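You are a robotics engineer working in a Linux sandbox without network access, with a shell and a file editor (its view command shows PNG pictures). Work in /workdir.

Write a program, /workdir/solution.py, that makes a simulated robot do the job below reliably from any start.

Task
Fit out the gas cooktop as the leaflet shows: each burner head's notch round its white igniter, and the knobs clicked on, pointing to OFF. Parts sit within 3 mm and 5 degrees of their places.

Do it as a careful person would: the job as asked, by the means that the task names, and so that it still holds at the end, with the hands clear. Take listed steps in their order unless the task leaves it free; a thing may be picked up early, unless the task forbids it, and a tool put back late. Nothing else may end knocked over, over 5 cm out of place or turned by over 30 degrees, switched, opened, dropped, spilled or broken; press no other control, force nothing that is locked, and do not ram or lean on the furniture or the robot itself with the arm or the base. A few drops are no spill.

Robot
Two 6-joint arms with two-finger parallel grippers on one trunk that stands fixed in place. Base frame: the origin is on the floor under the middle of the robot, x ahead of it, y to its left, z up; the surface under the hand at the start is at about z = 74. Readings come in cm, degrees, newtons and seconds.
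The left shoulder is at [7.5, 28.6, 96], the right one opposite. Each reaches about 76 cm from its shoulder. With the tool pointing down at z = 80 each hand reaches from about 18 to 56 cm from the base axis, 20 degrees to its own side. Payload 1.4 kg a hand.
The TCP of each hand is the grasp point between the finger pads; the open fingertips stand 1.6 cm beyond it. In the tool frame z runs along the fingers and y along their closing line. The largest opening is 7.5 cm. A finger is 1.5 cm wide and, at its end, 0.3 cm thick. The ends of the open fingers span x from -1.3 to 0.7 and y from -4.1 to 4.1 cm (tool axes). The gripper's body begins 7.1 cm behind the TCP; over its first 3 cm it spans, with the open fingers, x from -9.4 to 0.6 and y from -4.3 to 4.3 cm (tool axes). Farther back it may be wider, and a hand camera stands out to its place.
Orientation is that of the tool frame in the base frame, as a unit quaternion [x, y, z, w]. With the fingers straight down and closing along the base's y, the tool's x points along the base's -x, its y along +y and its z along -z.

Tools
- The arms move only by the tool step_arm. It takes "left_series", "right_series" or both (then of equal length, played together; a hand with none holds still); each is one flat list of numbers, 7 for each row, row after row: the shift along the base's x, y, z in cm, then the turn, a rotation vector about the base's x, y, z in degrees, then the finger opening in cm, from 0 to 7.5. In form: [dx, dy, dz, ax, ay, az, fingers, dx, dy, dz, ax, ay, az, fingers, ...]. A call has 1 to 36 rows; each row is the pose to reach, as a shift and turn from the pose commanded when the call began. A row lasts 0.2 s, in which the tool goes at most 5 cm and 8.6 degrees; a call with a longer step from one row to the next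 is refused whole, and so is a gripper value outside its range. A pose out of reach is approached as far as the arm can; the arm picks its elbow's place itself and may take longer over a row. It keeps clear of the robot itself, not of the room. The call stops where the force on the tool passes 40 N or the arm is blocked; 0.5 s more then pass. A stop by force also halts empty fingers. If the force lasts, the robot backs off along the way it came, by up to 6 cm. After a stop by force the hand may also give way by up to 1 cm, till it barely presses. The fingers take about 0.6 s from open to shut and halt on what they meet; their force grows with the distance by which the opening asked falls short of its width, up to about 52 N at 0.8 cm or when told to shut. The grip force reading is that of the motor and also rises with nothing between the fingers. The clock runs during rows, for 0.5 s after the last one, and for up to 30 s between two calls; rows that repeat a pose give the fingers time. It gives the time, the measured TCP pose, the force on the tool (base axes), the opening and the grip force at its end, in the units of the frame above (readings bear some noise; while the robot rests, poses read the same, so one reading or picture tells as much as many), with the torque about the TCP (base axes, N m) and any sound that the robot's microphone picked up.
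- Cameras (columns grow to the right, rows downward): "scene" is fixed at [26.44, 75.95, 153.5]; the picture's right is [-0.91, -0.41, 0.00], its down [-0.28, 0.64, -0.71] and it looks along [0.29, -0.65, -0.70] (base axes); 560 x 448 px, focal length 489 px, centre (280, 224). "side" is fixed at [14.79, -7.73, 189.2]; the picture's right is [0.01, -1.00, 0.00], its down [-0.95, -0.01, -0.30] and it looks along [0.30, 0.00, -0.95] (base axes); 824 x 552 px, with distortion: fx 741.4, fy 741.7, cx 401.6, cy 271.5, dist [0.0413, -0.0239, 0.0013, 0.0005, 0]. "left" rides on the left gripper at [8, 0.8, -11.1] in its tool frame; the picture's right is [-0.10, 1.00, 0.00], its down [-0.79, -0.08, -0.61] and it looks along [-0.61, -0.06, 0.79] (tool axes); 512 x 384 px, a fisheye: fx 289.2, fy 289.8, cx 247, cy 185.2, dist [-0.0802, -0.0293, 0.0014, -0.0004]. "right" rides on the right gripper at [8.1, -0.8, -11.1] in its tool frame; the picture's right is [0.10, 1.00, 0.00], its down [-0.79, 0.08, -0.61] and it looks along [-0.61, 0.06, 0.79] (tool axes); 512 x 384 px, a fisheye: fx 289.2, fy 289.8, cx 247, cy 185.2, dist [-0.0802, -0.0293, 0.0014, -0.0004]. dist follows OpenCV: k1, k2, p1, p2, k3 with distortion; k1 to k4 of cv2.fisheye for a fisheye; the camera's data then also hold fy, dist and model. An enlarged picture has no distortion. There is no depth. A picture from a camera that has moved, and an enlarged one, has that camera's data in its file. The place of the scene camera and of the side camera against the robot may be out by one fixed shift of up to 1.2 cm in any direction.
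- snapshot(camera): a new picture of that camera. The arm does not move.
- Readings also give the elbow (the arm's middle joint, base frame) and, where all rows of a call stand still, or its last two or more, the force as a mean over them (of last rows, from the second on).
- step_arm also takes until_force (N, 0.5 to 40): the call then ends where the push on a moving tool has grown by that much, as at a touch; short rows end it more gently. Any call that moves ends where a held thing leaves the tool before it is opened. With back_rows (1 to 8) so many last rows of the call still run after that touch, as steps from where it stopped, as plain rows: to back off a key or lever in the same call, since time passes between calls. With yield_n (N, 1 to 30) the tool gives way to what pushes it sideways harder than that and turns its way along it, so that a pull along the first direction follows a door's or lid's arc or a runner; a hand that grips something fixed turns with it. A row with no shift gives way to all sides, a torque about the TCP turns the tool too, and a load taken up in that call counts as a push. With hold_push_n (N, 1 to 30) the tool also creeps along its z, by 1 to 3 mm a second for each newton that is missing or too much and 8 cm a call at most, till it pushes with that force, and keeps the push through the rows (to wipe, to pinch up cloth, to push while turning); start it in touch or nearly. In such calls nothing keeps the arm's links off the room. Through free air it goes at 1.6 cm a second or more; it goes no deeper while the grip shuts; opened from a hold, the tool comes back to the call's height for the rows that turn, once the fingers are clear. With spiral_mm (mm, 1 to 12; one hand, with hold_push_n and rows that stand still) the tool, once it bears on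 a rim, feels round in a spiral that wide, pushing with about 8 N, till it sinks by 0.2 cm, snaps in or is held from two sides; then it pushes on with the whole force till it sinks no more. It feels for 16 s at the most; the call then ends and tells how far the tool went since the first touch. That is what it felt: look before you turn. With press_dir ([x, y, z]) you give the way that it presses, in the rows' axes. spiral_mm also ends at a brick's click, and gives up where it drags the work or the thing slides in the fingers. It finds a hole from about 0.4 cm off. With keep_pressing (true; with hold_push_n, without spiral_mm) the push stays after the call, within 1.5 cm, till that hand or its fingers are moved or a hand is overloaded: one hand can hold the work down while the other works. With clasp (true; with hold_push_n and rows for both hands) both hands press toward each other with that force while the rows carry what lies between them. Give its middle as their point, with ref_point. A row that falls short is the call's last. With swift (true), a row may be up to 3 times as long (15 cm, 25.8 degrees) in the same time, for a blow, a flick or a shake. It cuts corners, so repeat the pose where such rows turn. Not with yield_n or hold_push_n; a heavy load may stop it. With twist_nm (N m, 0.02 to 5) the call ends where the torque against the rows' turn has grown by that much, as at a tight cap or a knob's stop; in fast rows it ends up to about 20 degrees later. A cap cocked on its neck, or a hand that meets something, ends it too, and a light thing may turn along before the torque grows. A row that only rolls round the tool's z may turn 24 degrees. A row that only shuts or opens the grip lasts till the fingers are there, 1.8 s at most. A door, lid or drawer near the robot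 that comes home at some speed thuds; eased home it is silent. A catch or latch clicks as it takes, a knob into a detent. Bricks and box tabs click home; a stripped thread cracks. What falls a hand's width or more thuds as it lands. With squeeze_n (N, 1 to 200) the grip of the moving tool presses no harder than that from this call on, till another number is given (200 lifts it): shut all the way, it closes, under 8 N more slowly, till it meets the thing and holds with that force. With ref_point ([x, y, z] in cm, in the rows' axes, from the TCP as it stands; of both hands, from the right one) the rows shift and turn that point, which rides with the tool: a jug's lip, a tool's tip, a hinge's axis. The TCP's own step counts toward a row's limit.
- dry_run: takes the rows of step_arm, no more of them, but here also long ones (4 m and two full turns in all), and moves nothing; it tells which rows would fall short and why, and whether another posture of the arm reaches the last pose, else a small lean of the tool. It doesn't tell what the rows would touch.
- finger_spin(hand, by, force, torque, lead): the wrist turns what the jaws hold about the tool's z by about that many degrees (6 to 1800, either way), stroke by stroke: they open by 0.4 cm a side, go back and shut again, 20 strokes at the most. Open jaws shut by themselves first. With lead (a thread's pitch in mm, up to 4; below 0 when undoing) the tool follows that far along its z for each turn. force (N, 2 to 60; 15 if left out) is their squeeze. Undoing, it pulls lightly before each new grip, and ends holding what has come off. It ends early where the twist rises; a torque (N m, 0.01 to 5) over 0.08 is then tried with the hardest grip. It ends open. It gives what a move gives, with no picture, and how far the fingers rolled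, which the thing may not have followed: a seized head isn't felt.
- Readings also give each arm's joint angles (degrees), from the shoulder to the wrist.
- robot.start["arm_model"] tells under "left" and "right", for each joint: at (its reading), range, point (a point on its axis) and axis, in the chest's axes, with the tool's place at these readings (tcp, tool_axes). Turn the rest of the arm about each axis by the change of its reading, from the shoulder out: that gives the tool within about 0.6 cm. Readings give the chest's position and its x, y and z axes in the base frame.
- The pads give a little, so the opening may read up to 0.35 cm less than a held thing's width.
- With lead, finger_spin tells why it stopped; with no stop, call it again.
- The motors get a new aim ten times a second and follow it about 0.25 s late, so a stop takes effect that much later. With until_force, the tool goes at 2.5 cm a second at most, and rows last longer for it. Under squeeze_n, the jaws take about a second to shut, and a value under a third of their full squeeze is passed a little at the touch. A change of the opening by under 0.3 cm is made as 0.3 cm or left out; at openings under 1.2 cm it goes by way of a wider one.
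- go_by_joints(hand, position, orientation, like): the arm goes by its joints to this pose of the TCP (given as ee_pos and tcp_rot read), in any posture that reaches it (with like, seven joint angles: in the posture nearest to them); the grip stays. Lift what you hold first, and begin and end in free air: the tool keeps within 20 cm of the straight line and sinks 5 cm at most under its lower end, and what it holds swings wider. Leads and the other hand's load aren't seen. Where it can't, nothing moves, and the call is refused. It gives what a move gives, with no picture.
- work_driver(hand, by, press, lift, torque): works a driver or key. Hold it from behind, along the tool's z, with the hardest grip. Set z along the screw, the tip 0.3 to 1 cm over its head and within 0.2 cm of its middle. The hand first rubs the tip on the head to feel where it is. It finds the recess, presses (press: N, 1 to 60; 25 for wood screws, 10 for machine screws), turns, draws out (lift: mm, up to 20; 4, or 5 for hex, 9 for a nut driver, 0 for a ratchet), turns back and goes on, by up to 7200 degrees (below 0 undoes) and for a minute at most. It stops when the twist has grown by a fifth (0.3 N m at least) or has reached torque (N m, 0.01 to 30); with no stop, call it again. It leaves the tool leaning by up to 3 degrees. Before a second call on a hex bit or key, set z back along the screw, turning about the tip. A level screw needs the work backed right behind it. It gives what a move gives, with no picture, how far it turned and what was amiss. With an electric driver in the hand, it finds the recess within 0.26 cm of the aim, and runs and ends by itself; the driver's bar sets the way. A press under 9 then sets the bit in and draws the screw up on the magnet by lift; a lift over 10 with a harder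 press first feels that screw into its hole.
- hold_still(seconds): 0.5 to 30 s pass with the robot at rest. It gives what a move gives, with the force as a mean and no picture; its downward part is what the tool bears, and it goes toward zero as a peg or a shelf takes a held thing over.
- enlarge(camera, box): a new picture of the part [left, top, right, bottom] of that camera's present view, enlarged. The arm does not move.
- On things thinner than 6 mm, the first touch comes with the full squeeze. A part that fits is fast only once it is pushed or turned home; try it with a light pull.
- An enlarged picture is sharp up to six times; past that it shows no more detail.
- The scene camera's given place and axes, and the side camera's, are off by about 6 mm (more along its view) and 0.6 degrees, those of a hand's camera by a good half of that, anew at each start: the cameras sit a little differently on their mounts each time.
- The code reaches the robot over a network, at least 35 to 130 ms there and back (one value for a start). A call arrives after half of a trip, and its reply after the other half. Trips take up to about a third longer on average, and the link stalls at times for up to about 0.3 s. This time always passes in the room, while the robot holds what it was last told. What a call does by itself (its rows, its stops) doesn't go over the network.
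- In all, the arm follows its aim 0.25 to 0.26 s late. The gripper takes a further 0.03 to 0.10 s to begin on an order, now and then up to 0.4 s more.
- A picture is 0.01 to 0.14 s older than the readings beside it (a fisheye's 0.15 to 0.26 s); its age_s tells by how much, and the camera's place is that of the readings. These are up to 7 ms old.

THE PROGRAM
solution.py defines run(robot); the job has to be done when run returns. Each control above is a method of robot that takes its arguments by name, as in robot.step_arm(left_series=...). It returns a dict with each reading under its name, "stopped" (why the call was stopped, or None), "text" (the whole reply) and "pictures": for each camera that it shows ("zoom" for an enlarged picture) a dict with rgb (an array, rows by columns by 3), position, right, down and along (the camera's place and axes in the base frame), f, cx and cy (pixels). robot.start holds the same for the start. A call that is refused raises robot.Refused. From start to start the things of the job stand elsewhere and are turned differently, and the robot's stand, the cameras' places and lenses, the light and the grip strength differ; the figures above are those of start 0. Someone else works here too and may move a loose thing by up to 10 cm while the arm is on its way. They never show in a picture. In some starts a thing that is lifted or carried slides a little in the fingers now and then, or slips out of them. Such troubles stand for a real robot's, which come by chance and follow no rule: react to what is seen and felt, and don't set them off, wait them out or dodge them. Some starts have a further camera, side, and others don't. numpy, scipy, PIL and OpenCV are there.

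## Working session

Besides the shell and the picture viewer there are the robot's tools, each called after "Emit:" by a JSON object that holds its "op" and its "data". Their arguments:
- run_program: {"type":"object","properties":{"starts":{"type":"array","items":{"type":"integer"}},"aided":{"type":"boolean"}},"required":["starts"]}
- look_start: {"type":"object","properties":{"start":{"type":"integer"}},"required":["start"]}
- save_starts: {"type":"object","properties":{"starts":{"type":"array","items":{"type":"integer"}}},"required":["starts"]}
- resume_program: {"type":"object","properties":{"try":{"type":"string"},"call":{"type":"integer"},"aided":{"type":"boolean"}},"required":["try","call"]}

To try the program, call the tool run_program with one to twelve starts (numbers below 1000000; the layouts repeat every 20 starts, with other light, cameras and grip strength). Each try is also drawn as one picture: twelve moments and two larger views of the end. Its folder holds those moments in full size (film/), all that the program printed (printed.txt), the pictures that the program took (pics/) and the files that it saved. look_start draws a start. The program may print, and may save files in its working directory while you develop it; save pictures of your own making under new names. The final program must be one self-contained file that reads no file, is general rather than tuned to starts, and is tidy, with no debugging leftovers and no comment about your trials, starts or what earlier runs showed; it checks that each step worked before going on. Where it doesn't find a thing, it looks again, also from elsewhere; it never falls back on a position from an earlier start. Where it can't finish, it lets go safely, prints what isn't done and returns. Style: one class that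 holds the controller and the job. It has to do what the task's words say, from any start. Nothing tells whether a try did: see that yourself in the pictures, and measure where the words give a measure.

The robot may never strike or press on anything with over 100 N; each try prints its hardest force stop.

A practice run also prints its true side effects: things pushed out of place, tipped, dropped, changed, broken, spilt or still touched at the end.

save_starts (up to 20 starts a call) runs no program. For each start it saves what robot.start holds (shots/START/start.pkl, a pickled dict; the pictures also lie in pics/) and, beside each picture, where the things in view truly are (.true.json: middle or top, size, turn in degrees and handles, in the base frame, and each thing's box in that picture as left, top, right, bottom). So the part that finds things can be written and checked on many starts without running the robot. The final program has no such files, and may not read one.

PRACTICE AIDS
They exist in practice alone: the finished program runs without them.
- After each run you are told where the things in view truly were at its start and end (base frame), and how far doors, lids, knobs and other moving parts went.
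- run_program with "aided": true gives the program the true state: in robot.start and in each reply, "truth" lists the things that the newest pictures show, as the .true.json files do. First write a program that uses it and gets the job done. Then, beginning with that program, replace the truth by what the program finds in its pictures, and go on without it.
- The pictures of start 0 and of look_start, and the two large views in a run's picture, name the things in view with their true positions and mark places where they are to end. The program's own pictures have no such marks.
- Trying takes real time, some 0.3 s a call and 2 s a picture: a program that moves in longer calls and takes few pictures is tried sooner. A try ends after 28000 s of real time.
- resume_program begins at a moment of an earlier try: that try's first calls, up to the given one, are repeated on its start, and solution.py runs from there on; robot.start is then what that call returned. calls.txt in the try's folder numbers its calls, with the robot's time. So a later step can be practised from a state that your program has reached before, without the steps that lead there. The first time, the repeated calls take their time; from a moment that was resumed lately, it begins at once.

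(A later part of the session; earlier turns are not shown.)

Emit:
{"op": "run_program", "data": {"starts": [17,10], "aided": true}}

```text
start 17: the program ran to its end; ended at 228 s after 208 calls; force stops 0; side effects: none; picture: runs/008_start17/film.png
truly, at the start (base frame, cm): large burner head middle [49.9, 37.0, 75.3], turned -100.0 degrees; large flame ring middle [36.9, 3.1, 74.7], turned -169.0 degrees; large burner cap middle [65.7, -36.9, 74.7], turned -3.0 degrees; burner grate middle [65.5, 41.0, 76.9], turned 16.0 degrees; small burner head middle [46.7, 52.4, 75.2], turned -26.0 degrees; small flame ring middle [53.1, -35.2, 74.7], turned 5.0 degrees; small burner cap middle [32.4, -22.2, 74.7], turned 115.0 degrees; burner grate middle [61.6, -21.9, 76.9], turned -102.0 degrees; control knob middle [31.4, 10.3, 75.2], turned -132.0 degrees; control knob middle [30.9, 32.0, 75.2], turned -171.0 degrees
truly, at the end (base frame, cm): large burner head middle [57.6, 18.0, 78.9], turned -90.0 degrees; large flame ring middle [57.6, 17.9, 80.3], turned 172.0 degrees; large burner cap middle [65.7, -36.9, 74.7], turned -3.0 degrees; burner grate middle [65.5, 41.0, 76.9], turned 16.0 degrees; small burner head middle [57.5, -2.0, 78.9], turned -91.0 degrees; small flame ring middle [57.6, -2.0, 80.3], turned 75.0 degrees; small burner cap middle [32.4, -22.2, 74.7], turned 115.0 degrees; burner grate middle [61.6, -21.9, 76.9], turned -102.0 degrees; control knob middle [31.4, 10.3, 75.2], turned -132.0 degrees; control knob middle [30.9, 32.0, 75.2], turned -171.0 degrees
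1553, in w
    try: r=fn(self,*a,**k)
           ~~^^^^^^^^^^^^^
  File "solution.py", line 1321, in pick
    sight(ROUGH)
    ~~~~~^^^^^^^
  File "solution.py", line 1319, in sight
    raise RuntimeError(f"the {kind.name} is not where it was")
RuntimeError: the large burner cap is not where it was

start 10: the program ran to its end; ended at 132 s after 111 calls; force stops 0; side effects: none; picture: runs/008_start10/film.png
truly, at the start (base frame, cm): large burner head middle [26.5, 27.5, 75.2], turned 77.0 degrees; large flame ring middle [31.3, -3.1, 74.7], turned -34.0 degrees; large burner cap middle [48.1, -32.8, 74.7], turned -173.0 degrees; burner grate middle [70.0, 37.0, 76.9], turned 169.0 degrees; small burner head middle [48.3, 47.4, 75.2], turned 174.0 degrees; small flame ring middle [42.2, -23.4, 74.7], turned 159.0 degrees; small burner cap middle [42.0, -41.8, 74.7], turned -110.0 degrees; burner grate middle [63.1, -32.5, 76.9], turned -104.0 degrees; control knob middle [39.5, 22.9, 75.2], turned 92.0 degrees; control knob middle [37.5, 30.4, 75.2], turned -91.0 degrees
truly, at the end (base frame, cm): large burner head middle [57.5, 13.0, 78.9], turned -90.0 degrees; large flame ring middle [31.3, -3.1, 74.7], turned -34.0 degrees; large burner cap middle [48.1, -32.8, 74.7], turned -173.0 degrees; burner grate middle [70.0, 37.0, 76.9], turned 169.0 degrees; small burner head middle [48.3, 47.4, 75.2], turned 174.0 degrees; small flame ring middle [42.2, -23.4, 74.7], turned 159.0 degrees; small burner cap middle [42.0, -41.8, 74.7], turned -110.0 degrees; burner grate middle [63.1, -32.5, 76.9], turned -104.0 degrees; control knob middle [39.5, 22.9, 75.2], turned 92.0 degrees; control knob middle [37.5, 30.4, 75.2], turned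 -91.0 degrees
553, in w
    try: r=fn(self,*a,**k)
           ~~^^^^^^^^^^^^^
  File "solution.py", line 1321, in pick
    sight(ROUGH)
    ~~~~~^^^^^^^
  File "solution.py", line 1319, in sight
    raise RuntimeError(f"the {kind.name} is not where it was")
RuntimeError: the small burner head is not where it was
```

```bash
cd /workdir; ls; ls runs; wc -l src/*.py dev/*; cat build.sh; cat dev/nt.sh
```

```text
__pycache__
build.sh
dev
montage.py
pics
runs
shots
solution.py
src
start0
tmp
002_start0
003_start0
004_start0
004_start11
004_start7
005_start0
005_start21
005_start42
005_start63
006_start15
006_start4
006_start9
007_start17
008_start10
008_start17
    15 src/a_head.py
    77 src/b_geom.py
   135 src/c_shape.py
   255 src/d_vision.py
   125 src/e_models.py
   199 src/f_kin.py
   702 src/g_job.py
    37 dev/base0.py
    85 dev/base1.py
    18 dev/cal1.py
    49 dev/cal2.py
    34 dev/cal3.py
    27 dev/cal4.py
    19 dev/e1.py
    40 dev/e2.py
    26 dev/e3.py
    20 dev/e4.py
    13 dev/env.py
    25 dev/kin.py
    15 dev/layouts.py
     6 dev/lg.py
    59 dev/models_cal.py
     3 dev/nt.sh
    15 dev/t1.py
    21 dev/t2.py
    25 dev/t3.py
    98 dev/tail.py
    40 dev/tplan.py
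  2183 total
#!/bin/bash
# build.sh            -> clean solution.py ; build.sh dev [extra.py] -> with harness
cd /workdir
cat src/*.py > solution.py
if [ "$1" = dev ]; then cat dev/tail.py >> solution.py; [ -n "$2" ] && cat "$2" >> solution.py; fi
python3 -m py_compile solution.py && wc -l solution.py
#!/bin/bash
# nt.sh run from to : compact notes
awk -v a=$2 -v b=$3 '{n=substr($1,2)+0; if(n>=a&&n<=b)print}' /workdir/runs/$1/notes.txt | sed 's/ *\(left\|right\) joints allow.*//; s/large /L/g; s/small /s/g; s/burner //g; s/flame //g; s/control //g; s/  */ /g; s/\[ /[/g' | grep -v ' yaw 0 ev[0-9][0-9]' | cut -c1-${4:-170}
```

```bash
cd /workdir; cat src/a_head.py src/b_geom.py src/c_shape.py src/d_vision.py
```

```text
"""Fit out a gas cooktop: burner heads, flame rings, caps, grates and knobs, in the leaflet's order.

Parts and cooktop are located by fitting their edges in camera pictures. The hand camera measures
the hand against the work before every grasp and the held part against its seat before every
placement, so that neither the arms' nor the cameras' calibration has to be trusted.
Lengths are in cm, poses are 4 x 4 matrices, and angles are in degrees unless stated.
"""
import itertools
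from types import SimpleNamespace

import cv2
import numpy as np
from scipy.spatial import ConvexHull
from scipy.spatial.transform import Rotation


# ---------------------------------------------------------------------------------------------
# Rigid motions
# ---------------------------------------------------------------------------------------------

UP = np.array([0.0, 0.0, 1.0])


def pose(position=(0, 0, 0), rotation=None):
    result = np.eye(4)
    result[:3, 3] = position
    if rotation is not None:
        result[:3, :3] = rotation
    return result


def turn(vector):
    """Rotation matrix of a rotation vector in degrees."""
    return cv2.Rodrigues(np.radians(np.asarray(vector, float)))[0]


def turn_of(rotation):
    return Rotation.from_matrix(rotation).as_rotvec(degrees=True)


def level_pose(position, yaw=0.0):
    return pose(position, turn(UP * yaw))


def inverse(frame):
    return pose(-frame[:3, :3].T @ frame[:3, 3], frame[:3, :3].T)


def apply(frame, points):
    return np.asarray(points, float) @ frame[:3, :3].T + frame[:3, 3]


def shifted(frame, shift):
    return pose(frame[:3, 3] + shift, frame[:3, :3])


def norm(vectors):
    return np.sqrt(np.sum(np.square(vectors), axis=-1))


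def wrap(angle, period=360.0):
    return (angle + period / 2) % period - period / 2


def yaw_of(frame):
    return np.degrees(np.arctan2(frame[1, 0] - frame[0, 1], frame[0, 0] + frame[1, 1]))


def lean_of(frame):
    return np.degrees(np.arccos(np.clip(frame[2, 2], -1, 1)))


def swing(start, end):
    """The shortest rotation that takes one unit vector to another."""
    axis = np.cross(start, end)
    return turn(axis / max(norm(axis), 1e-9) * np.degrees(np.arctan2(norm(axis), start @ end)))



def blend(start, end, share):
    rotation = turn_of(end[:3, :3] @ start[:3, :3].T)
    return pose(start[:3, 3] + (end - start)[:3, 3] * share, turn(rotation * share) @ start[:3, :3])


def pose_distance(first, second):
    """How far poses are apart, in cm; a turn counts as the way of a point 5 cm from its axis."""
    difference = first - second
    return np.hypot(norm(difference[..., :3, 3]), 3.5 * norm(norm(difference[..., :3, :3])))


def square(centre, half):
    return np.asarray(centre) + [(x, y, 0) for x in (-half, half) for y in (-half, half)]

# ---------------------------------------------------------------------------------------------
# Shapes and the edges that they show
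# ---------------------------------------------------------------------------------------------

def make_shape(lathes=(), solids=(), lines=(), notch=None):
    """Build a shape.

    lathes: (x, y, profile) with a profile of (radius, z) corners, turned about a vertical axis.
    solids: convex bodies, each given by its corners; they only hide edges.
    lines: straight edges as pairs of points.
    notch: (root radius, half width) of a slot cut into the lathes on their -x side.
    """
    circles, cones = [], []
    for x, y, profile in lathes:
        circles += [(x, y, r, z) for r, z in profile if r > 0]
        cones += [(x, y, *a, *b) for a, b in zip(profile, profile[1:])]
    shape = SimpleNamespace(circles=np.array(circles, float).reshape(-1, 4),
                            cones=np.array(cones, float).reshape(-1, 6),
                            solids=[hull_solid(corners) for corners in solids],
                            lines=np.array(lines, float).reshape(-1, 2, 3), notch=notch)
    x, y, r, z = shape.circles.T
    corners = np.vstack([np.c_[x - r, y - r, z], np.c_[x + r, y + r, z], *shape.lines, *solids])
    shape.corners = box_corners(corners.min(0), corners.max(0))
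    shape.middle = shape.corners.mean(0)
    return shape


def box_corners(low, high):
    return np.array(list(itertools.product(*zip(low, high))), float)


def box_edges(low, high):
    return [(a, b) for a, b in itertools.combinations(box_corners(low, high), 2)
            if np.sum(a != b) == 1]


def hull_solid(corners):
    faces = np.unique(ConvexHull(corners).equations.round(6), axis=0)
    return faces[:, :3], -faces[:, 3]


def around(shape, frame, margin):
    """Points that enclose a shape, with a margin."""
    half = shape.corners[-1] - shape.middle
    if len(shape.circles) and np.ptp(shape.circles[:, :2], axis=0).max() == 0:
        ring = np.array([turn(UP * angle)[0] for angle in range(0, 360, 45)])
        return apply(frame, np.vstack([shape.middle + ring * (half + margin) + UP * side * (
            half[2] + margin / 2) for side in (-1, 1)]))
    return apply(frame, box_corners(shape.corners[0] - margin, shape.corners[-1] + margin))


def polygon_edges(corners):
    return list(zip(corners, corners[1:] + corners[:1]))


def in_notch(shape, x, y):
    root, half_width = shape.notch
    return (x < 0.01 - root) & (np.abs(y) < half_width + 0.01)


def hidden(shape, points, eye, slack=0.03):
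    """Tell for each point whether the shape lies between it and the eye (in the shape's frame)."""
    rays = eye - points
    length = norm(rays)[:, None]
    rays = rays / length
    result = np.zeros(len(points), bool)
    with np.errstate(divide="ignore", invalid="ignore"):
        if len(shape.cones):
            cx, cy, r0, z0, r1, z1 = shape.cones.T
            px, py, pz = points[:, :1] - cx, points[:, 1:2] - cy, points[:, 2:] - z0
            dx, dy, dz = rays[:, :1], rays[:, 1:2], rays[:, 2:]
            flat = z0 == z1
            slope = np.where(flat, 0, (r1 - r0) / (z1 - z0))
            radius, growth = r0 + slope * pz, slope * dz
            a = dx * dx + dy * dy - growth * growth
            b = px * dx + py * dy - radius * growth
            root = np.sqrt(b * b - a * (px * px + py * py - radius * radius))
            for sign in (-1, 1):
                way = np.where(flat, -pz / dz, (sign * root - b) / a)
                x, y = px + way * dx, py + way * dy
                share = np.where(flat, (np.hypot(x, y) - r0) / (r1 - r0),
                                 (pz + way * dz) / (z1 - z0))
                hit = (way > slack) & (way < length) & (share >= 0) & (share <= 1)
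                if shape.notch:
                    hit &= ~in_notch(shape, x, y)
                result |= hit.any(1)
        for normals, offsets in shape.solids:
            rate = rays @ normals.T + 1e-12
            way = (offsets - points @ normals.T) / rate
            enter = np.where(rate < 0, way, 0).max(1)
            leave = np.where(rate > 0, way, length).min(1)
            result |= leave > np.maximum(enter, 0) + slack
    return result


def cone_outlines(cones, eye):
    """The straight lines along which the eye sees the cones' sides turn away."""
    cx, cy, r0, z0, r1, z1 = cones[np.abs(cones[:, 3] - cones[:, 5]) > 0.1].T
    cosine = (r0 + (r1 - r0) / (z1 - z0) * (eye[2] - z0)) / np.hypot(eye[0] - cx, eye[1] - cy)
    lines = []
    for sign in (-1, 1):
        angle = np.arctan2(eye[1] - cy, eye[0] - cx) + sign * np.arccos(np.clip(cosine, -1, 1))
        ends = [np.c_[cx + r * np.cos(angle), cy + r * np.sin(angle), z]
                for r, z in ((r0, z0), (r1, z1))]
        lines.append(np.stack(ends, 1)[np.abs(cosine) < 1])
    return np.concatenate(lines)


def spread(lengths, spacing, least):
    """Evenly spaced samples on several curves: each one's curve and its share of that curve."""
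    counts = np.maximum(least, np.round(lengths / spacing)).astype(int)
    index = np.repeat(np.arange(len(counts)), counts)
    return index, (np.arange(len(index)) - (np.cumsum(counts) - counts)[index] + 0.5) / counts[index]


def edge_samples(shape, eye, pixel, spacing):
    """Points and tangents on all edges, about `spacing` pixels apart; a pixel spans `pixel` rad."""
    x, y, r, z = shape.circles.T
    index, share = spread(2 * np.pi * r / norm(np.c_[x, y, z] - eye), spacing * pixel, 10)
    cos, sin = np.cos(2 * np.pi * share), np.sin(2 * np.pi * share)
    points = np.c_[x[index] + r[index] * cos, y[index] + r[index] * sin, z[index]]
    tangents = np.c_[-sin, cos, 0 * cos]
    lines = np.concatenate([cone_outlines(shape.cones, eye), shape.lines])
    along = lines[:, 1] - lines[:, 0]
    sight = lines.mean(1) - eye
    index, share = spread(norm(np.cross(along, sight)) / norm(sight) ** 2, spacing * pixel, 0)
    turned = len(points) + np.searchsorted(index, len(lines) - len(shape.lines))
    points = np.vstack([points, lines[index, 0] + along[index] * share[:, None]])
    tangents = np.vstack([tangents, along[index] / norm(along[index])[:, None]])
    keep = np.ones(len(points), bool)
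    if shape.notch:
        keep[:turned] = ~in_notch(shape, points[:turned, 0], points[:turned, 1])
    return points[keep], tangents[keep]


# ---------------------------------------------------------------------------------------------
# Fitting shapes to pictures
# ---------------------------------------------------------------------------------------------

def camera_frame(picture):
    axes = np.column_stack([picture["right"], picture["down"], picture["along"]])
    return pose(picture["position"], Rotation.from_matrix(axes).as_matrix())


def make_view(picture, frame, screens=()):
    """Prepare an undistorted picture for fitting; screens are (shape, pose) pairs in the way."""
    rgb = np.asarray(picture["rgb"])
    return SimpleNamespace(rgb=rgb, frame=frame, f=picture["f"], size=np.array(rgb.shape[1::-1]),
                           centre=np.array([picture["cx"], picture["cy"]]) - 0.5,
                           screens=list(screens), gradients={})


def gradients(view, shrink=1):
    """Colour gradients of a reduced picture, in units of the weakest edge worth trusting."""
    if shrink not in view.gradients:
        tone = view.rgb.astype(np.float32)
        if shrink > 1:
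            width, height = view.size // shrink
            tone = cv2.resize(tone[:height * shrink, :width * shrink], (int(width), int(height)),
                              interpolation=cv2.INTER_AREA)
        level = cv2.GaussianBlur(tone.mean(2), (0, 0), 6)[..., None] + 20
        tone = cv2.GaussianBlur(tone, (0, 0), 0.8)
        gx, gy = (cv2.Sobel(tone, cv2.CV_32F, *order, scale=1 / 8) / level
                  for order in ((1, 0), (0, 1)))
        grain = np.percentile(np.sqrt((gx * gx + gy * gy).sum(2))[::3, ::3], 40)
        floor = np.float32(max(0.02, 3.5 * grain))
        view.gradients[shrink] = gx / floor, gy / floor
    return view.gradients[shrink]


def project(view, points):
    local = apply(inverse(view.frame), points)
    return local[..., :2] / np.maximum(local[..., 2:], 1e-3) * view.f + view.centre


def sight_lines(view, pixels):
    flat = (np.asarray(pixels, float) - view.centre) / view.f
    rays = np.concatenate([flat, np.ones_like(flat[..., :1])], -1) @ view.frame[:3, :3].T
    return rays / norm(rays)[..., None]


def along_sight(view, point, height):
    """Where the line of sight through a point reaches a height."""
    eye = view.frame[:3, 3]
    return eye + (point - eye) * (height - eye[2]) / (point[2] - eye[2])


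def screened(view, points):
    """Tell for each point whether one of the view's screens hides it."""
    result = np.zeros(len(points), bool)
    for shape, frame in view.screens:
        back = inverse(frame)
        result |= hidden(shape, apply(back, points), apply(back, view.frame[:3, 3]))
    return result


def visible_edges(view, shape, frame, spacing=5.0, border=3):
    """Points and tangents (in the shape's frame) of the edges that the view should show."""
    eye = apply(inverse(frame), view.frame[:3, 3])
    points, tangents = edge_samples(shape, eye, 1 / view.f, spacing)
    placed = apply(frame, points)
    pixels = project(view, placed)
    keep = np.all((pixels > border) & (pixels < view.size - 1 - border), 1)
    keep &= (placed - view.frame[:3, 3]) @ view.frame[:3, 2] > 3
    keep[keep] = ~hidden(shape, points[keep], eye)
    keep[keep] = ~screened(view, placed[keep])
    return points[keep], tangents[keep]


def edge_pixels(view, frame, points, tangents):
    """Picture positions and unit normals of edge samples."""
    pixels = project(view, apply(frame, points))
    along = project(view, apply(frame, points + 0.01 * tangents)) - pixels
    return pixels, along[:, ::-1] * [1, -1] / np.maximum(norm(along), 1e-9)[:, None]


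def edge_strength(view, pixels, normals, offsets):
    """Strength of rightly oriented edges at the given offsets along each normal."""
    grid = (pixels[:, None] + normals[:, None] * offsets[:, None]).astype(np.float32)
    gx, gy = (cv2.remap(part, grid, None, cv2.INTER_LINEAR) for part in gradients(view))
    nx, ny = normals[:, None, :1], normals[:, None, 1:]
    return norm(gx * nx + gy * ny) - 1.2 * norm(gy * nx - gx * ny)


def nearest_edges(view, pixels, normals, reach):
    """Offset along each normal to the likeliest edge, and how clear that edge is (0 to 1)."""
    span = int(np.ceil(2.5 * reach)) + 1
    offsets = np.arange(-span, span + 1.0)
    strength = edge_strength(view, pixels, normals, offsets)
    before, here, after = strength[:, :-2], strength[:, 1:-1], strength[:, 2:]
    clarity = np.where((here >= before) & (here > after) & (here > 0.3), here / (here + 1), 0)
    pick = np.arange(len(pixels)), np.argmax(
        clarity * np.exp(-0.5 * (offsets[1:-1] / reach) ** 2), 1)
    bend = np.minimum(before[pick] + after[pick] - 2 * here[pick], -1e-6)
    fraction = np.clip(0.5 * (before[pick] - after[pick]) / bend, -0.5, 0.5)
    return offsets[1:-1][pick[1]] + fraction, clarity[pick]


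def edge_support(view, shape, frame, spacing=5.0):
    """For each edge sample that should show, how well the picture bears it out (0 to 1)."""
    points, tangents = visible_edges(view, shape, frame, spacing)
    if len(points) == 0:
        return np.zeros(0)
    offset, clarity = nearest_edges(view, *edge_pixels(view, frame, points, tangents), 1.0)
    return np.minimum(1.5 * clarity, 1) * np.exp(-0.5 * (offset / 0.9) ** 2)


def refine(views, shape, start, prior, doubt, reaches=(4, 2.5, 1.5, 1.0)):
    """Fit a shape's pose to the edges of one or more views.

    The fit begins at `start` and is held near `prior` by `doubt`: the expected errors along
    (cm) and about (degrees) the shape's own axes.
    """
    stiffness = 1 / np.r_[doubt[:3], np.radians(doubt[3:])] ** 2
    frame, normal_matrix = start, np.diag(stiffness)
    for reach in reaches:
        samples = [(view, *visible_edges(view, shape, frame)) for view in views]
        samples = [sample for sample in samples if len(sample[1])]
        for _ in range(3):
            away = inverse(prior) @ frame
            normal_matrix = np.diag(stiffness)
            pull = -stiffness * np.r_[away[:3, 3], np.radians(turn_of(away[:3, :3]))]
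            for view, points, tangents in samples:
                pixels, normals = edge_pixels(view, frame, points, tangents)
                offset, clarity = nearest_edges(view, pixels, normals, reach)
                to_camera = inverse(view.frame) @ frame
                local = apply(to_camera, points)
                slope = np.c_[normals, -np.sum(normals * local[:, :2], 1) / local[:, 2]]
                slope = slope * view.f / local[:, 2:] @ to_camera[:3, :3]
                jacobian = np.c_[slope, np.cross(points, slope)]
                weight = (clarity / (1 + (offset / (0.6 * reach)) ** 2) / reach) ** 2
                normal_matrix += jacobian.T @ (jacobian * weight[:, None])
                pull += jacobian.T @ (weight * offset)
            step = np.linalg.solve(normal_matrix, pull)
            frame = frame @ pose(step[:3], turn(np.degrees(step[3:])))
    support = np.concatenate([edge_support(view, shape, frame) for view in views])
    error = np.sqrt(np.diag(np.linalg.inv(normal_matrix)))
    return SimpleNamespace(pose=frame, score=support.sum() / max(len(support), 25),
                           count=support.sum(), error=np.r_[error[:3], np.degrees(error[3:])])


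def merit(fit):
    """Rewards a fit for the edges that it explains and charges it for those that are missing."""
    return fit.count * (1 - 0.5 / max(fit.score, 0.01))


def orientation_field(view, shrink):
    """Edge directions as doubled-angle vectors whose length saturates with the contrast."""
    key = ("field", shrink)
    if key not in view.gradients:
        gx, gy = gradients(view, shrink)
        xx, yy, xy = (gx * gx).sum(2), (gy * gy).sum(2), (gx * gy).sum(2)
        view.gradients[key] = np.dstack([xx - yy, 2 * xy]) / (xx + yy + 3)[..., None]
    return view.gradients[key]


def slide_match(view, pixels, normals, reach, shrink, peaks=1):
    """Slide edge samples over the picture by up to `reach` pixels; give the best (score, shift)."""
    span = int(reach / shrink) + 1
    field = orientation_field(view, shrink)
    cells = np.round((pixels + 0.5) / shrink - 0.5).astype(int)
    keep = np.all((cells > -span) & (cells < np.array(field.shape[1::-1]) + span), 1)
    if keep.sum() < 12:
        return []
    cells, normals = cells[keep] + 2 * span, normals[keep]
    low, high = cells.min(0), cells.max(0) + 1
    template = np.zeros((*(high - low)[::-1], 2), np.float32)
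    template[cells[:, 1] - low[1], cells[:, 0] - low[0]] = np.c_[
        normals[:, 0] ** 2 - normals[:, 1] ** 2, 2 * normals.prod(1)]
    field = cv2.copyMakeBorder(field, *[2 * span] * 4, cv2.BORDER_CONSTANT)
    window = field[low[1] - span:high[1] + span, low[0] - span:high[0] + span]
    scores = cv2.matchTemplate(window, template, cv2.TM_CCORR) / np.sum(template ** 2)
    found = []
    for _ in range(peaks):
        _, score, _, place = cv2.minMaxLoc(scores)
        cv2.circle(scores, place, 5, -1.0, -1)
        found.append((score, (np.array(place) - span) * shrink))
    return found


def find(views, shape, guess, doubt, tries=40):
    """Fit a shape that may lie well off the guess: by some 2.5 times the doubt.

    The first view is searched with outlines of varied distance and orientation; the best of
    these are refined in all views.
    """
    view, doubt = views[0], np.asarray(doubt, float)
    eye = view.frame[:3, 3]
    sight = apply(guess, shape.middle) - eye
    reach = 2.5 * doubt[:3].max() * view.f / min(norm(sight), 40) + 6
    reach = min(reach, 0.3 * view.size.min())
    shrink = int(np.clip(reach / 20, 2, 5))
    points, tangents = visible_edges(view, shape, guess, 2.0 * shrink, -reach / 2)
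    matches = []
    for draw in np.random.default_rng(0).uniform(-2, 2, (tries if len(points) else 0, 6)) * doubt:
        frame = guess @ pose(draw[:3], turn(draw[3:]))
        pixels, normals = edge_pixels(view, frame, points, tangents)
        middle = pixels.mean(0)
        for score, shift in slide_match(view, pixels, normals, reach, shrink):
            rotation = swing(*sight_lines(view, [middle, middle + shift]))
            matches.append((score, pose(eye - rotation @ eye, rotation) @ frame))
    matches.sort(key=lambda match: -match[0])
    starts = [guess] + [frame for _, frame in matches[:4]]
    fits = [refine([view], shape, start, guess, doubt, (6, 4, 2.5, 1.5, 1.0)) for start in starts]
    best = max(fits, key=lambda fit: fit.score)
    return best if len(views) == 1 else refine(views, shape, best.pose, guess, doubt)


def plan_view(view, centre, half_size, scale):
    """Redraw a picture as seen straight down from its camera, at `scale` pixels per cm."""
    eye = view.frame[:3, 3]
    size = int(2 * half_size * scale)
    picture = {"rgb": np.zeros((size, size, 3)), "f": scale * (eye[2] - centre[2]),
               "cx": size / 2 - scale * (centre[0] - eye[0]),
               "cy": size / 2 + scale * (centre[1] - eye[1])}
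    plan = make_view(picture, pose(eye, np.diag([1.0, -1.0, -1.0])))
    rays = sight_lines(plan, np.dstack(np.meshgrid(np.arange(size), np.arange(size))))
    grid = project(view, eye + 100 * rays).astype(np.float32)
    plan.rgb = cv2.remap(view.rgb, grid, None, cv2.INTER_LINEAR, borderMode=cv2.BORDER_REPLICATE)
    return plan


def scan(plan, shape, frame, reach, peaks):
    """The likeliest (score, pose) of a shape within `reach` cm, sideways, of a pose."""
    points, tangents = visible_edges(plan, shape, frame, 3.0, -plan.size[0])
    scale = plan.f / (plan.frame[2, 3] - apply(frame, shape.middle)[2])
    matches = slide_match(plan, *edge_pixels(plan, frame, points, tangents), reach * scale, 2, peaks)
    return [(score, shifted(frame, np.r_[shift * [1, -1] / scale, 0])) for score, shift in matches]


def best_yaw(view, shape, frame):
    """Turn a round shape to where its straight edges show best; give that pose and the evidence."""
    along = shape.lines[:, 1] - shape.lines[:, 0]
    index, share = spread(norm(along), 0.1, 2)
    points, tangents = shape.lines[index, 0] + along[index] * share[:, None], along[index]
    yaws = np.arange(0, 360, 2.0)
    rotations = Rotation.from_rotvec(yaws[:, None] * UP, degrees=True).as_matrix()
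    eyes = np.repeat(apply(inverse(frame), view.frame[:3, 3]) @ rotations, len(points), 0)
    shown = ~hidden(shape, np.tile(points, (len(yaws), 1)), eyes)
    points, tangents = ((vectors @ rotations.transpose(0, 2, 1)).reshape(-1, 3)
                        for vectors in (points, tangents))
    shown &= ~screened(view, apply(frame, points))
    reach = max(1.2, 0.05 * view.f / norm(frame[:3, 3] - view.frame[:3, 3]))
    offset, clarity = nearest_edges(view, *edge_pixels(view, frame, points, tangents), reach)
    support = np.minimum(1.5 * clarity, 1) * np.exp(-0.5 * (offset / reach) ** 2)
    evidence = np.sum(((support - 0.3) * shown).reshape(len(yaws), -1), 1)
    yaw = yaws[np.argmax(evidence)]
    rival = evidence[np.abs(wrap(yaws - yaw)) > 30].max()
    return frame @ level_pose((0, 0, 0), yaw), evidence.max() - max(rival, 0)
```

```bash
cd /workdir; cat src/e_models.py src/f_kin.py
```

```text
# ---------------------------------------------------------------------------------------------
# The cooktop, its parts and its surroundings
#
# The cooktop's frame lies on its plate, between the burners, with x to the back and y to the
# left. A part's frame lies at the middle of its foot and is parallel to the cooktop's when the
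# part is in place. Obstacles are upright blocks: rows of x, y, half length, half width, corner
# radius and top.
# ---------------------------------------------------------------------------------------------

TABLE = 74.0
PLATE = 3.6
BURNERS = {"large": (10.0, 0.0), "small": (-10.0, 0.6)}    # y, and by how much its radii are less
STEMS = [(-12.35, 4.5), (-12.35, -4.5)]
FEET = list(itertools.product((7.4, -7.4), repeat=2))


def make_kind(name, shape, width, height, grips, blocks=None, yaws=None):
    """A kind of part.

    grips: (x, y, fingertip height, cost) of the places where the fingers take it.
    yaws: the turns in which it fits its seat; any turn will do if left out.
    """
    return SimpleNamespace(name=name, shape=shape, width=width, height=height, grips=grips,
                           yaws=yaws, is_round=blocks is None,
                           blocks=np.array(blocks or [(0, 0, 0, 0, width / 2, height)], float))


def head_kind(size):
    less = BURNERS[size][1]
    rim, boss, root, half = 2.8 - less, 2.0 - less, 2.2 - less, 0.45
    mouth = np.sqrt(rim ** 2 - half ** 2)
    notch = [(-mouth, half), (-root, half), (-root, -half), (-mouth, -half)]
    lines = [((*a, z), (*b, z)) for a, b in zip(notch, notch[1:]) for z in (1, 2)]
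    lines += [((*corner, 1), (*corner, 2)) for corner in notch]
    profile = [(0, 0), (0.77, 0), (0.91, 0.14), (0.91, 1), (rim - 0.04, 1), (rim, 1.04),
               (rim, 1.95), (rim - 0.05, 2), (boss, 2), (boss, 2.35), (boss - 0.15, 2.5), (0, 2.5)]
    shape = make_shape([(0, 0, profile)], lines=lines, notch=(root, half))
    return make_kind(size + " burner head", shape, 2 * rim, 2.5, [(0, 0, 0.7, 0)], yaws=[0])


def ring_kind(size):
    rim, bore = np.array([2.7, 2.065]) - BURNERS[size][1]
    profile = [(bore, 0.1), (bore + 0.1, 0), (rim, 0), (rim, 1.25), (rim - 0.05, 1.3),
               (bore + 0.1, 1.3), (bore, 1.2), (bore, 0.1)]
    return make_kind(size + " flame ring", make_shape([(0, 0, profile)]), 2 * rim, 1.3,
                     [(0, 0, 0.3, 0)])


def cap_kind(size):
    rim, plug = np.array([2.85, 2.01]) - BURNERS[size][1]
    profile = [(0, 0), (plug - 0.15, 0), (plug, 0.15), (plug, 0.6), (rim - 0.05, 0.6), (rim, 0.65),
               (rim, 1.2), (rim - 0.2, 1.4), (0, 1.4)]
    return make_kind(size + " burner cap", make_shape([(0, 0, profile)]), 2 * rim, 1.4,
                     [(0, 0, 0.4, 0)])


def knob_kind():
    profile = [(0, 0), (1.8, 0), (1.8, 1.25), (1.67, 1.39), (1.7, 1.45), (1.7, 2.2), (1.5, 2.4),
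               (0, 2.4)]
    pointer = [(0.09, 0.145, 2.42), (1.52, 0.145, 2.42), (1.52, -0.145, 2.42), (0.09, -0.145, 2.42)]
    shape = make_shape([(0, 0, profile)], lines=polygon_edges(pointer))
    return make_kind("control knob", shape, 3.6, 2.4, [(0, 0, 0.35, 0), (0, 0, 1.4, 2)], yaws=[0])


def grate_kind():
    quarter = [((7.03, -7.77, 1.0), (7.77, 7.77, 1.81)), ((7.03, -0.314, 1.81), (7.77, 0.314, 5.69)),
               ((1.84, -0.314, 4.81), (7.77, 0.314, 5.69))]
    boxes = [np.array(box) @ np.round(turn(UP * yaw)) for box in quarter for yaw in range(0, 360, 90)]
    feet = [(x, y, [(0, 0), (0.3, 0), (0.39, 0.1), (0.39, 1.0)]) for x, y in FEET]
    shape = make_shape(feet, [box_corners(*box) for box in boxes],
                       [edge for box in boxes for edge in box_edges(*box)])
    grips = [(-2.2, 0, 4.55, 0), (-3.8, 0, 4.55, 3)]
    blocks = [(0, 0, 7.8, 7.8, 0, 1.8), (0, 0, 7.8, 0.3, 0, 5.8), (0, 0, 0.3, 7.8, 0, 5.8)]
    return make_kind("burner grate", shape, 0.63, 5.8, grips, blocks, [0, 90, 180, 270])


def cooktop_kind(with_plate):
    """The cooktop; its plate's rounded border helps to find it but would blur a close fit."""
    lathes, lines, blocks = [], [], [(-3, 0, 12.05, 19.95, 0, 0.2)]
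    cup = [(0.95, 0), (0.95, 0.36), (0.735, 0.36), (0.55, 0.18), (0.55, 0)]
    for y, less in BURNERS.values():
        lathes += [(0, y, [(4 - less, 0.02), (1.99 - less, 0.02), (1.99 - less, 1.05),
                           (1.95 - less, 1.09), (1.17, 1.09), (0.97, 0.89), (0.97, 0.02)]),
                   (less - 2.6, y, [(0.247, 0.02), (0.247, 1.89), (0.14, 2), (0, 2)])]
        lathes += [(x, y + aside, cup) for x, aside in FEET]
        blocks += [(0, y, 0, 0, 2 - less, 1.1), (less - 2.6, y, 0, 0, 0.25, 2)]
    for x, y in STEMS:
        lathes.append((x, y, [(0.36, 0), (0.36, 1.38), (0, 1.38)]))
        lines.append(((x + 0.24, y - 0.26, 1.38), (x + 0.24, y + 0.26, 1.38)))
        lines += polygon_edges([(-10.22, y + 0.43, 0), (-9.47, y, 0), (-10.22, y - 0.43, 0)])
        blocks.append((x, y, 0, 0, 0.4, 1.4))
    if with_plate:
        lines += polygon_edges([(-15.05, 19.95, 0), (9.05, 19.95, 0), (9.05, -19.95, 0),
                                (-15.05, -19.95, 0)])
    return make_kind("cooktop", make_shape(lathes, lines=lines), 40, 2, [], blocks)


def strip_kind():
    box = (-1.8, -7, 0), (1.8, 7, 1.1)
    lines = box_edges(*box)
    for y in (4.2, -4.2):
        lines += polygon_edges([turn(UP * angle) @ [0.98, 0, 1.1] + [0, y, 0]
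                                for angle in range(0, 360, 30)])
    return make_kind("wooden strip", make_shape(solids=[box_corners(*box)], lines=lines), 14, 1.1,
                     [], [(0, 0, 1.8, 7, 0, 1.1)], [0, 180])


def leaflet_kind():
    """The leaflet with the borders of its panels; it leans back from its frame's y axis."""
    slope = turn([0, 30, 0])
    lines = polygon_edges([(0, 21.2, 0), (0, 21.2, 30), (0, -21.2, 30), (0, -21.2, 0)])
    lines += [((0, y, 0.8), (0, y, 27)) for y in np.linspace(-20.25, 20.25, 5)]
    lines += [((0, -20.25, z), (0, 20.25, z)) for z in (0.8, 13.9, 27)]
    steps = [(up * slope[0, 2] + 6, 0, 6, 21.2, 0, (up + 3) * slope[2, 2]) for up in range(0, 30, 3)]
    return make_kind("leaflet", make_shape(lines=np.array(lines) @ slope.T), 42.4, 26, [], steps)


COOKTOP, COOKTOP_OUTLINE = cooktop_kind(False), cooktop_kind(True)
COOKTOP_BODY = make_shape(solids=[box_corners((-15, -19.9, -0.5), (9, 19.9, -0.15))])
STRIP, LEAFLET, KNOB, GRATE = strip_kind(), leaflet_kind(), knob_kind(), grate_kind()
HEADS, RINGS, CAPS = ({size: make(size) for size in BURNERS}
                      for make in (head_kind, ring_kind, cap_kind))
ROUND_KINDS = [*HEADS.values(), *RINGS.values(), *CAPS.values(), KNOB]


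# ---------------------------------------------------------------------------------------------
# The arms: reach, bulk and grasps
# ---------------------------------------------------------------------------------------------

SIDES = {"left": 1, "right": -1}
WIDEST = 7.5
HEADINGS = np.arange(0, 360, 10)
TILTS = np.arange(0, 61, 5)
# Sections of a finger: tool z, its back's x, and its inner and outer face beyond half the opening.
FINGER = np.array([(1.6, -0.79, -0.02, 0.29), (-1.0, -2.88, 0.07, 0.76), (-3.5, -5.24, 0.25, 1.8),
                   (-7.1, -8.6, 0.4, 3.0)])
FINGER_FRONT = 0.62
PALM = (-9.4, -4.8, -20), (1.2, 4.8, -7.1)
HAND_CAMERA = (6.5, -2.2, -14), (9.6, 2.2, -10.9)
CHASSIS = np.array([(3, 0, 10.5, 40, 0, 90, 0)], float)


def shoulder(hand):
    return np.array([6.0, 30.0 * SIDES[hand], 96.0])


def tool_pose(position, heading, tilt):
    """The fingers close level and lean from straight down by `tilt`, toward `heading`."""
    return pose(position, turn(UP * heading) @ turn([0, 180 - tilt, 0]))


def joint_room(hand, frames):
    """The least distance of any joint from its limit, in degrees; a cm of reach counts as 5."""
    upper, fore, link = 26.4, 25.224, 7.4
    axes = frames[..., :3, :3]
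    wrist = frames[..., :3, 3] - axes @ [4.4, 0, 16.63] - shoulder(hand)
    radius = norm(wrist[..., :2])
    outward = wrist * [1, 1, 0] / radius[..., None]
    along = axes[..., 2]
    side = np.arcsin(np.clip(np.cross(outward, along)[..., 2], -1, 1))
    pitch = np.arctan2(-along[..., 2], np.sum(along * outward, -1))
    out, up = radius - 2 - link * np.cos(pitch), wrist[..., 2] + link * np.sin(pitch)
    span = np.hypot(out, up)
    bend = np.arccos(np.clip((span ** 2 - upper ** 2 - fore ** 2) / (2 * upper * fore), -1, 1))
    lean = np.arctan2(out, up) - np.arctan2(fore * np.sin(bend), upper + fore * np.cos(bend))
    unrolled = -np.sin(pitch)[..., None] * outward - np.cos(pitch)[..., None] * UP
    roll = np.arctan2(np.sum(np.cross(unrolled, axes[..., 0]) * along, -1),
                      np.sum(unrolled * axes[..., 0], -1))
    side, pitch, bend, lean, roll = np.degrees([side, pitch, bend, lean, roll])
    return np.min([5 * (upper + fore - span), 3 * (radius - 10), 161 - bend, 103 - abs(lean - 15),
                   88 - abs(pitch - lean - bend + 76.24), 88 - abs(side), 118 - abs(roll)], axis=0)


def finger_points(opening):
    """Points all over both fingers, in the tool's frame."""
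    points = []
    for z in (1.6, 0.8, 0, -1, -2.2, -3.5, -5.2, -7.1):
        back, inner, outer = (np.interp(-z, -FINGER[:, 0], column) for column in FINGER.T[1:])
        points += [(x, side * (opening / 2 + y), z) for side in (1, -1) for y in (inner, outer)
                   for x in np.linspace(back, FINGER_FRONT, int(2 - back / 1.7))]
    return np.array(points)


def bulk_points():
    """Points on the gripper's body and camera, in the tool's frame."""
    (back, right, _), (front, left, z) = PALM
    face = itertools.product(np.linspace(back, front, 4), np.linspace(right, left, 4), [z])
    return np.vstack([list(face), box_corners(*PALM), box_corners(*HAND_CAMERA)])


def gripper_shape(opening):
    """The gripper as its own camera sees it: the fingers' edges, and what hides the work."""
    lines, solids = [], [box_corners(*PALM)]
    for side in (1, -1):
        def corner(x, y, z):
            return x, side * (opening / 2 + y), z
        back = [corner(x, inner, z) for z, x, inner, _ in FINGER]
        crest = [corner(FINGER_FRONT, outer, z) for z, _, _, outer in FINGER]
        tip, heel = corner(FINGER_FRONT, -0.04, 1.6), corner(FINGER_FRONT, 0.2, -3)
        outline = [*back[2::-1], tip, *crest[:2], corner(FINGER_FRONT, 1.58, -3)]
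        lines += [*zip(outline, outline[1:]), (tip, heel)]
        flank = [corner(x, inner + 0.3, z) for z, x, inner, _ in FINGER]
        front = [corner(FINGER_FRONT, inner, z) for z, _, inner, _ in FINGER]
        solids += [np.array([part[i:i + 2] for part in (back, crest, flank, front)]).reshape(-1, 3)
                   for i in range(3)]
    return make_shape(lines=lines), make_shape(solids=solids)


def outline_points(kind):
    """Points on the underside of a part, in its own frame."""
    if kind.is_round:
        return np.array([turn(UP * angle)[0] * kind.width / 2 for angle in range(0, 360, 30)])
    edge = np.linspace(*kind.shape.corners[[0, -1], 0], 9)
    return np.array([(x, y, 0) for x in edge for y in edge])


def blocks_of(thing):
    """A thing's obstacle blocks in the base frame, each with its yaw as a last column."""
    blocks = np.c_[thing.kind.blocks, np.full(len(thing.kind.blocks), yaw_of(thing.pose))]
    if lean_of(thing.pose) > 8:
        corners = apply(thing.pose, thing.kind.shape.corners)
        radius = np.ptp(corners[:, :2], axis=0).max() / 2
        return np.array([[*corners.mean(0)[:2], 0, 0, radius, corners[:, 2].max(), 0]])
    blocks[:, :2] = apply(thing.pose, blocks[:, :3] * [1, 1, 0])[:, :2]
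    blocks[:, 5] += thing.pose[2, 3]
    return blocks


def gaps(points, blocks):
    """How far each point is beside and above each block."""
    x, y, half_x, half_y, radius, top, yaw = blocks.T
    dx, dy = points[..., :1] - x, points[..., 1:2] - y
    cos, sin = np.cos(np.radians(yaw)), np.sin(np.radians(yaw))
    beside = np.hypot(np.maximum(abs(dx * cos + dy * sin) - half_x, 0),
                      np.maximum(abs(dy * cos - dx * sin) - half_y, 0)) - radius
    return np.maximum(beside, 0), points[..., 2:] - top


def spread_over(frames, points):
    """The points as carried by each of several frames."""
    return points @ np.swapaxes(frames[..., :3, :3], -1, -2) + frames[..., None, :3, 3]


def clearance(frames, opening, blocks):
    """The room that the gripper has in each pose.

    The fingertips' height is set by sight, so a little room under them is worth a lot.
    """
    room = []
    for points, worth, loss in ((finger_points(opening), 5, 0), (bulk_points(), 1, 0.5)):
        beside, above = gaps(spread_over(frames, points), blocks)
        room.append(np.hypot(beside, worth * np.maximum(above, 0)).min((-1, -2)) - loss)
    return np.minimum(*room)


def opening_for(kind):
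    return float(np.clip(kind.width + 1.7, 2.8, WIDEST))


def grasps_of(kind):
    """Tool poses in the part's frame by grip, heading and tilt, and what speaks against each."""
    frames = np.zeros((len(kind.grips), len(HEADINGS), len(TILTS), 4, 4))
    costs = np.zeros(frames.shape[:3])
    headings = np.array([level_pose((0, 0, 0), heading) for heading in HEADINGS])
    for (i, (x, y, height, cost)), (j, tilt) in itertools.product(enumerate(kind.grips),
                                                                   enumerate(TILTS)):
        tool = tool_pose((0, 0, 0), 0, tilt)
        pad, lowest = apply(tool, [(np.interp(tilt, [0, 30], [-0.08, 0.42]), 0, 1.6),
                                   (FINGER_FRONT, 0, 1.6)])
        frames[i, :, j] = headings @ shifted(tool, [x - pad[0], y, height - lowest[2]])
        costs[i, :, j] = cost + ((tilt - 15) / 25) ** 2
    if not kind.is_round:
        costs[:, HEADINGS % 90 != 0] = np.inf
    return frames, costs


def matched(kind, goal, frame):
    """The goal, turned as the part is if its turn does not matter."""
    return goal if kind.yaws else goal @ level_pose((0, 0, 0), yaw_of(inverse(goal) @ frame))


def misfit(kind, frame, goal):
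    """The farthest that any point of a part's outline is from where it should be."""
    points = outline_points(kind)
    return norm(apply(frame, points) - apply(goal, points)).max()


def line_between(start, goal, step=3.0, angle=6.0):
    """Poses that lead straight from one pose to another; the first is left out."""
    shift, rotation = goal[:3, 3] - start[:3, 3], turn_of(goal[:3, :3] @ start[:3, :3].T)
    count = int(max(norm(shift) / step, norm(rotation) / angle)) + 1
    return [blend(start, goal, share) for share in np.arange(1, count + 1) / count]


def arc_between(hand, start, goal):
    """Poses that swing round the arm's base from one pose to another; the first is left out."""
    base, ends, rests = shoulder(hand) * [1, 1, 0], [], []
    for frame in (start, goal):
        x, y, z = frame[:3, 3] - base
        bearing = np.degrees(np.arctan2(y, x))
        heading = bearing + wrap(np.degrees(np.arctan2(-frame[0, 1], frame[1, 1])) - bearing)
        ends.append(np.array([np.hypot(x, y), z, bearing, heading]))
        rests.append(turn(-UP * heading) @ frame[:3, :3])
    change, nod = ends[1] - ends[0], turn_of(rests[1] @ rests[0].T)
    length = norm([*change[:2], np.radians(change[2]) * max(ends[0][0], ends[1][0])])
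    count = int(max(length / 3, np.hypot(change[3], norm(nod)) / 6)) + 1
    frames = []
    for share in np.arange(1, count + 1) / count:
        radius, z, bearing, heading = ends[0] + change * share
        frames.append(pose(base + turn(UP * bearing) @ [radius, 0, z],
                           turn(UP * heading) @ turn(nod * share) @ rests[0]))
    return frames


def lens_pixels(lens, local):
    """Where points, given in a camera's frame, show in its own (distorted) picture."""
    off_axis = np.arctan2(norm(local[:, :2]), local[:, 2])
    k1, k2 = lens.get("dist", (0, 0))[:2]
    radius = np.minimum(off_axis, 1.2)
    radius = radius if lens.get("model") == "fisheye" else np.tan(np.minimum(radius, 0.9))
    radius = radius * (1 + k1 * radius ** 2 + k2 * radius ** 4) * lens["f"]
    return local[:, :2] * (radius / (norm(local[:, :2]) + 1e-9))[:, None] + [lens["cx"], lens["cy"]]
```

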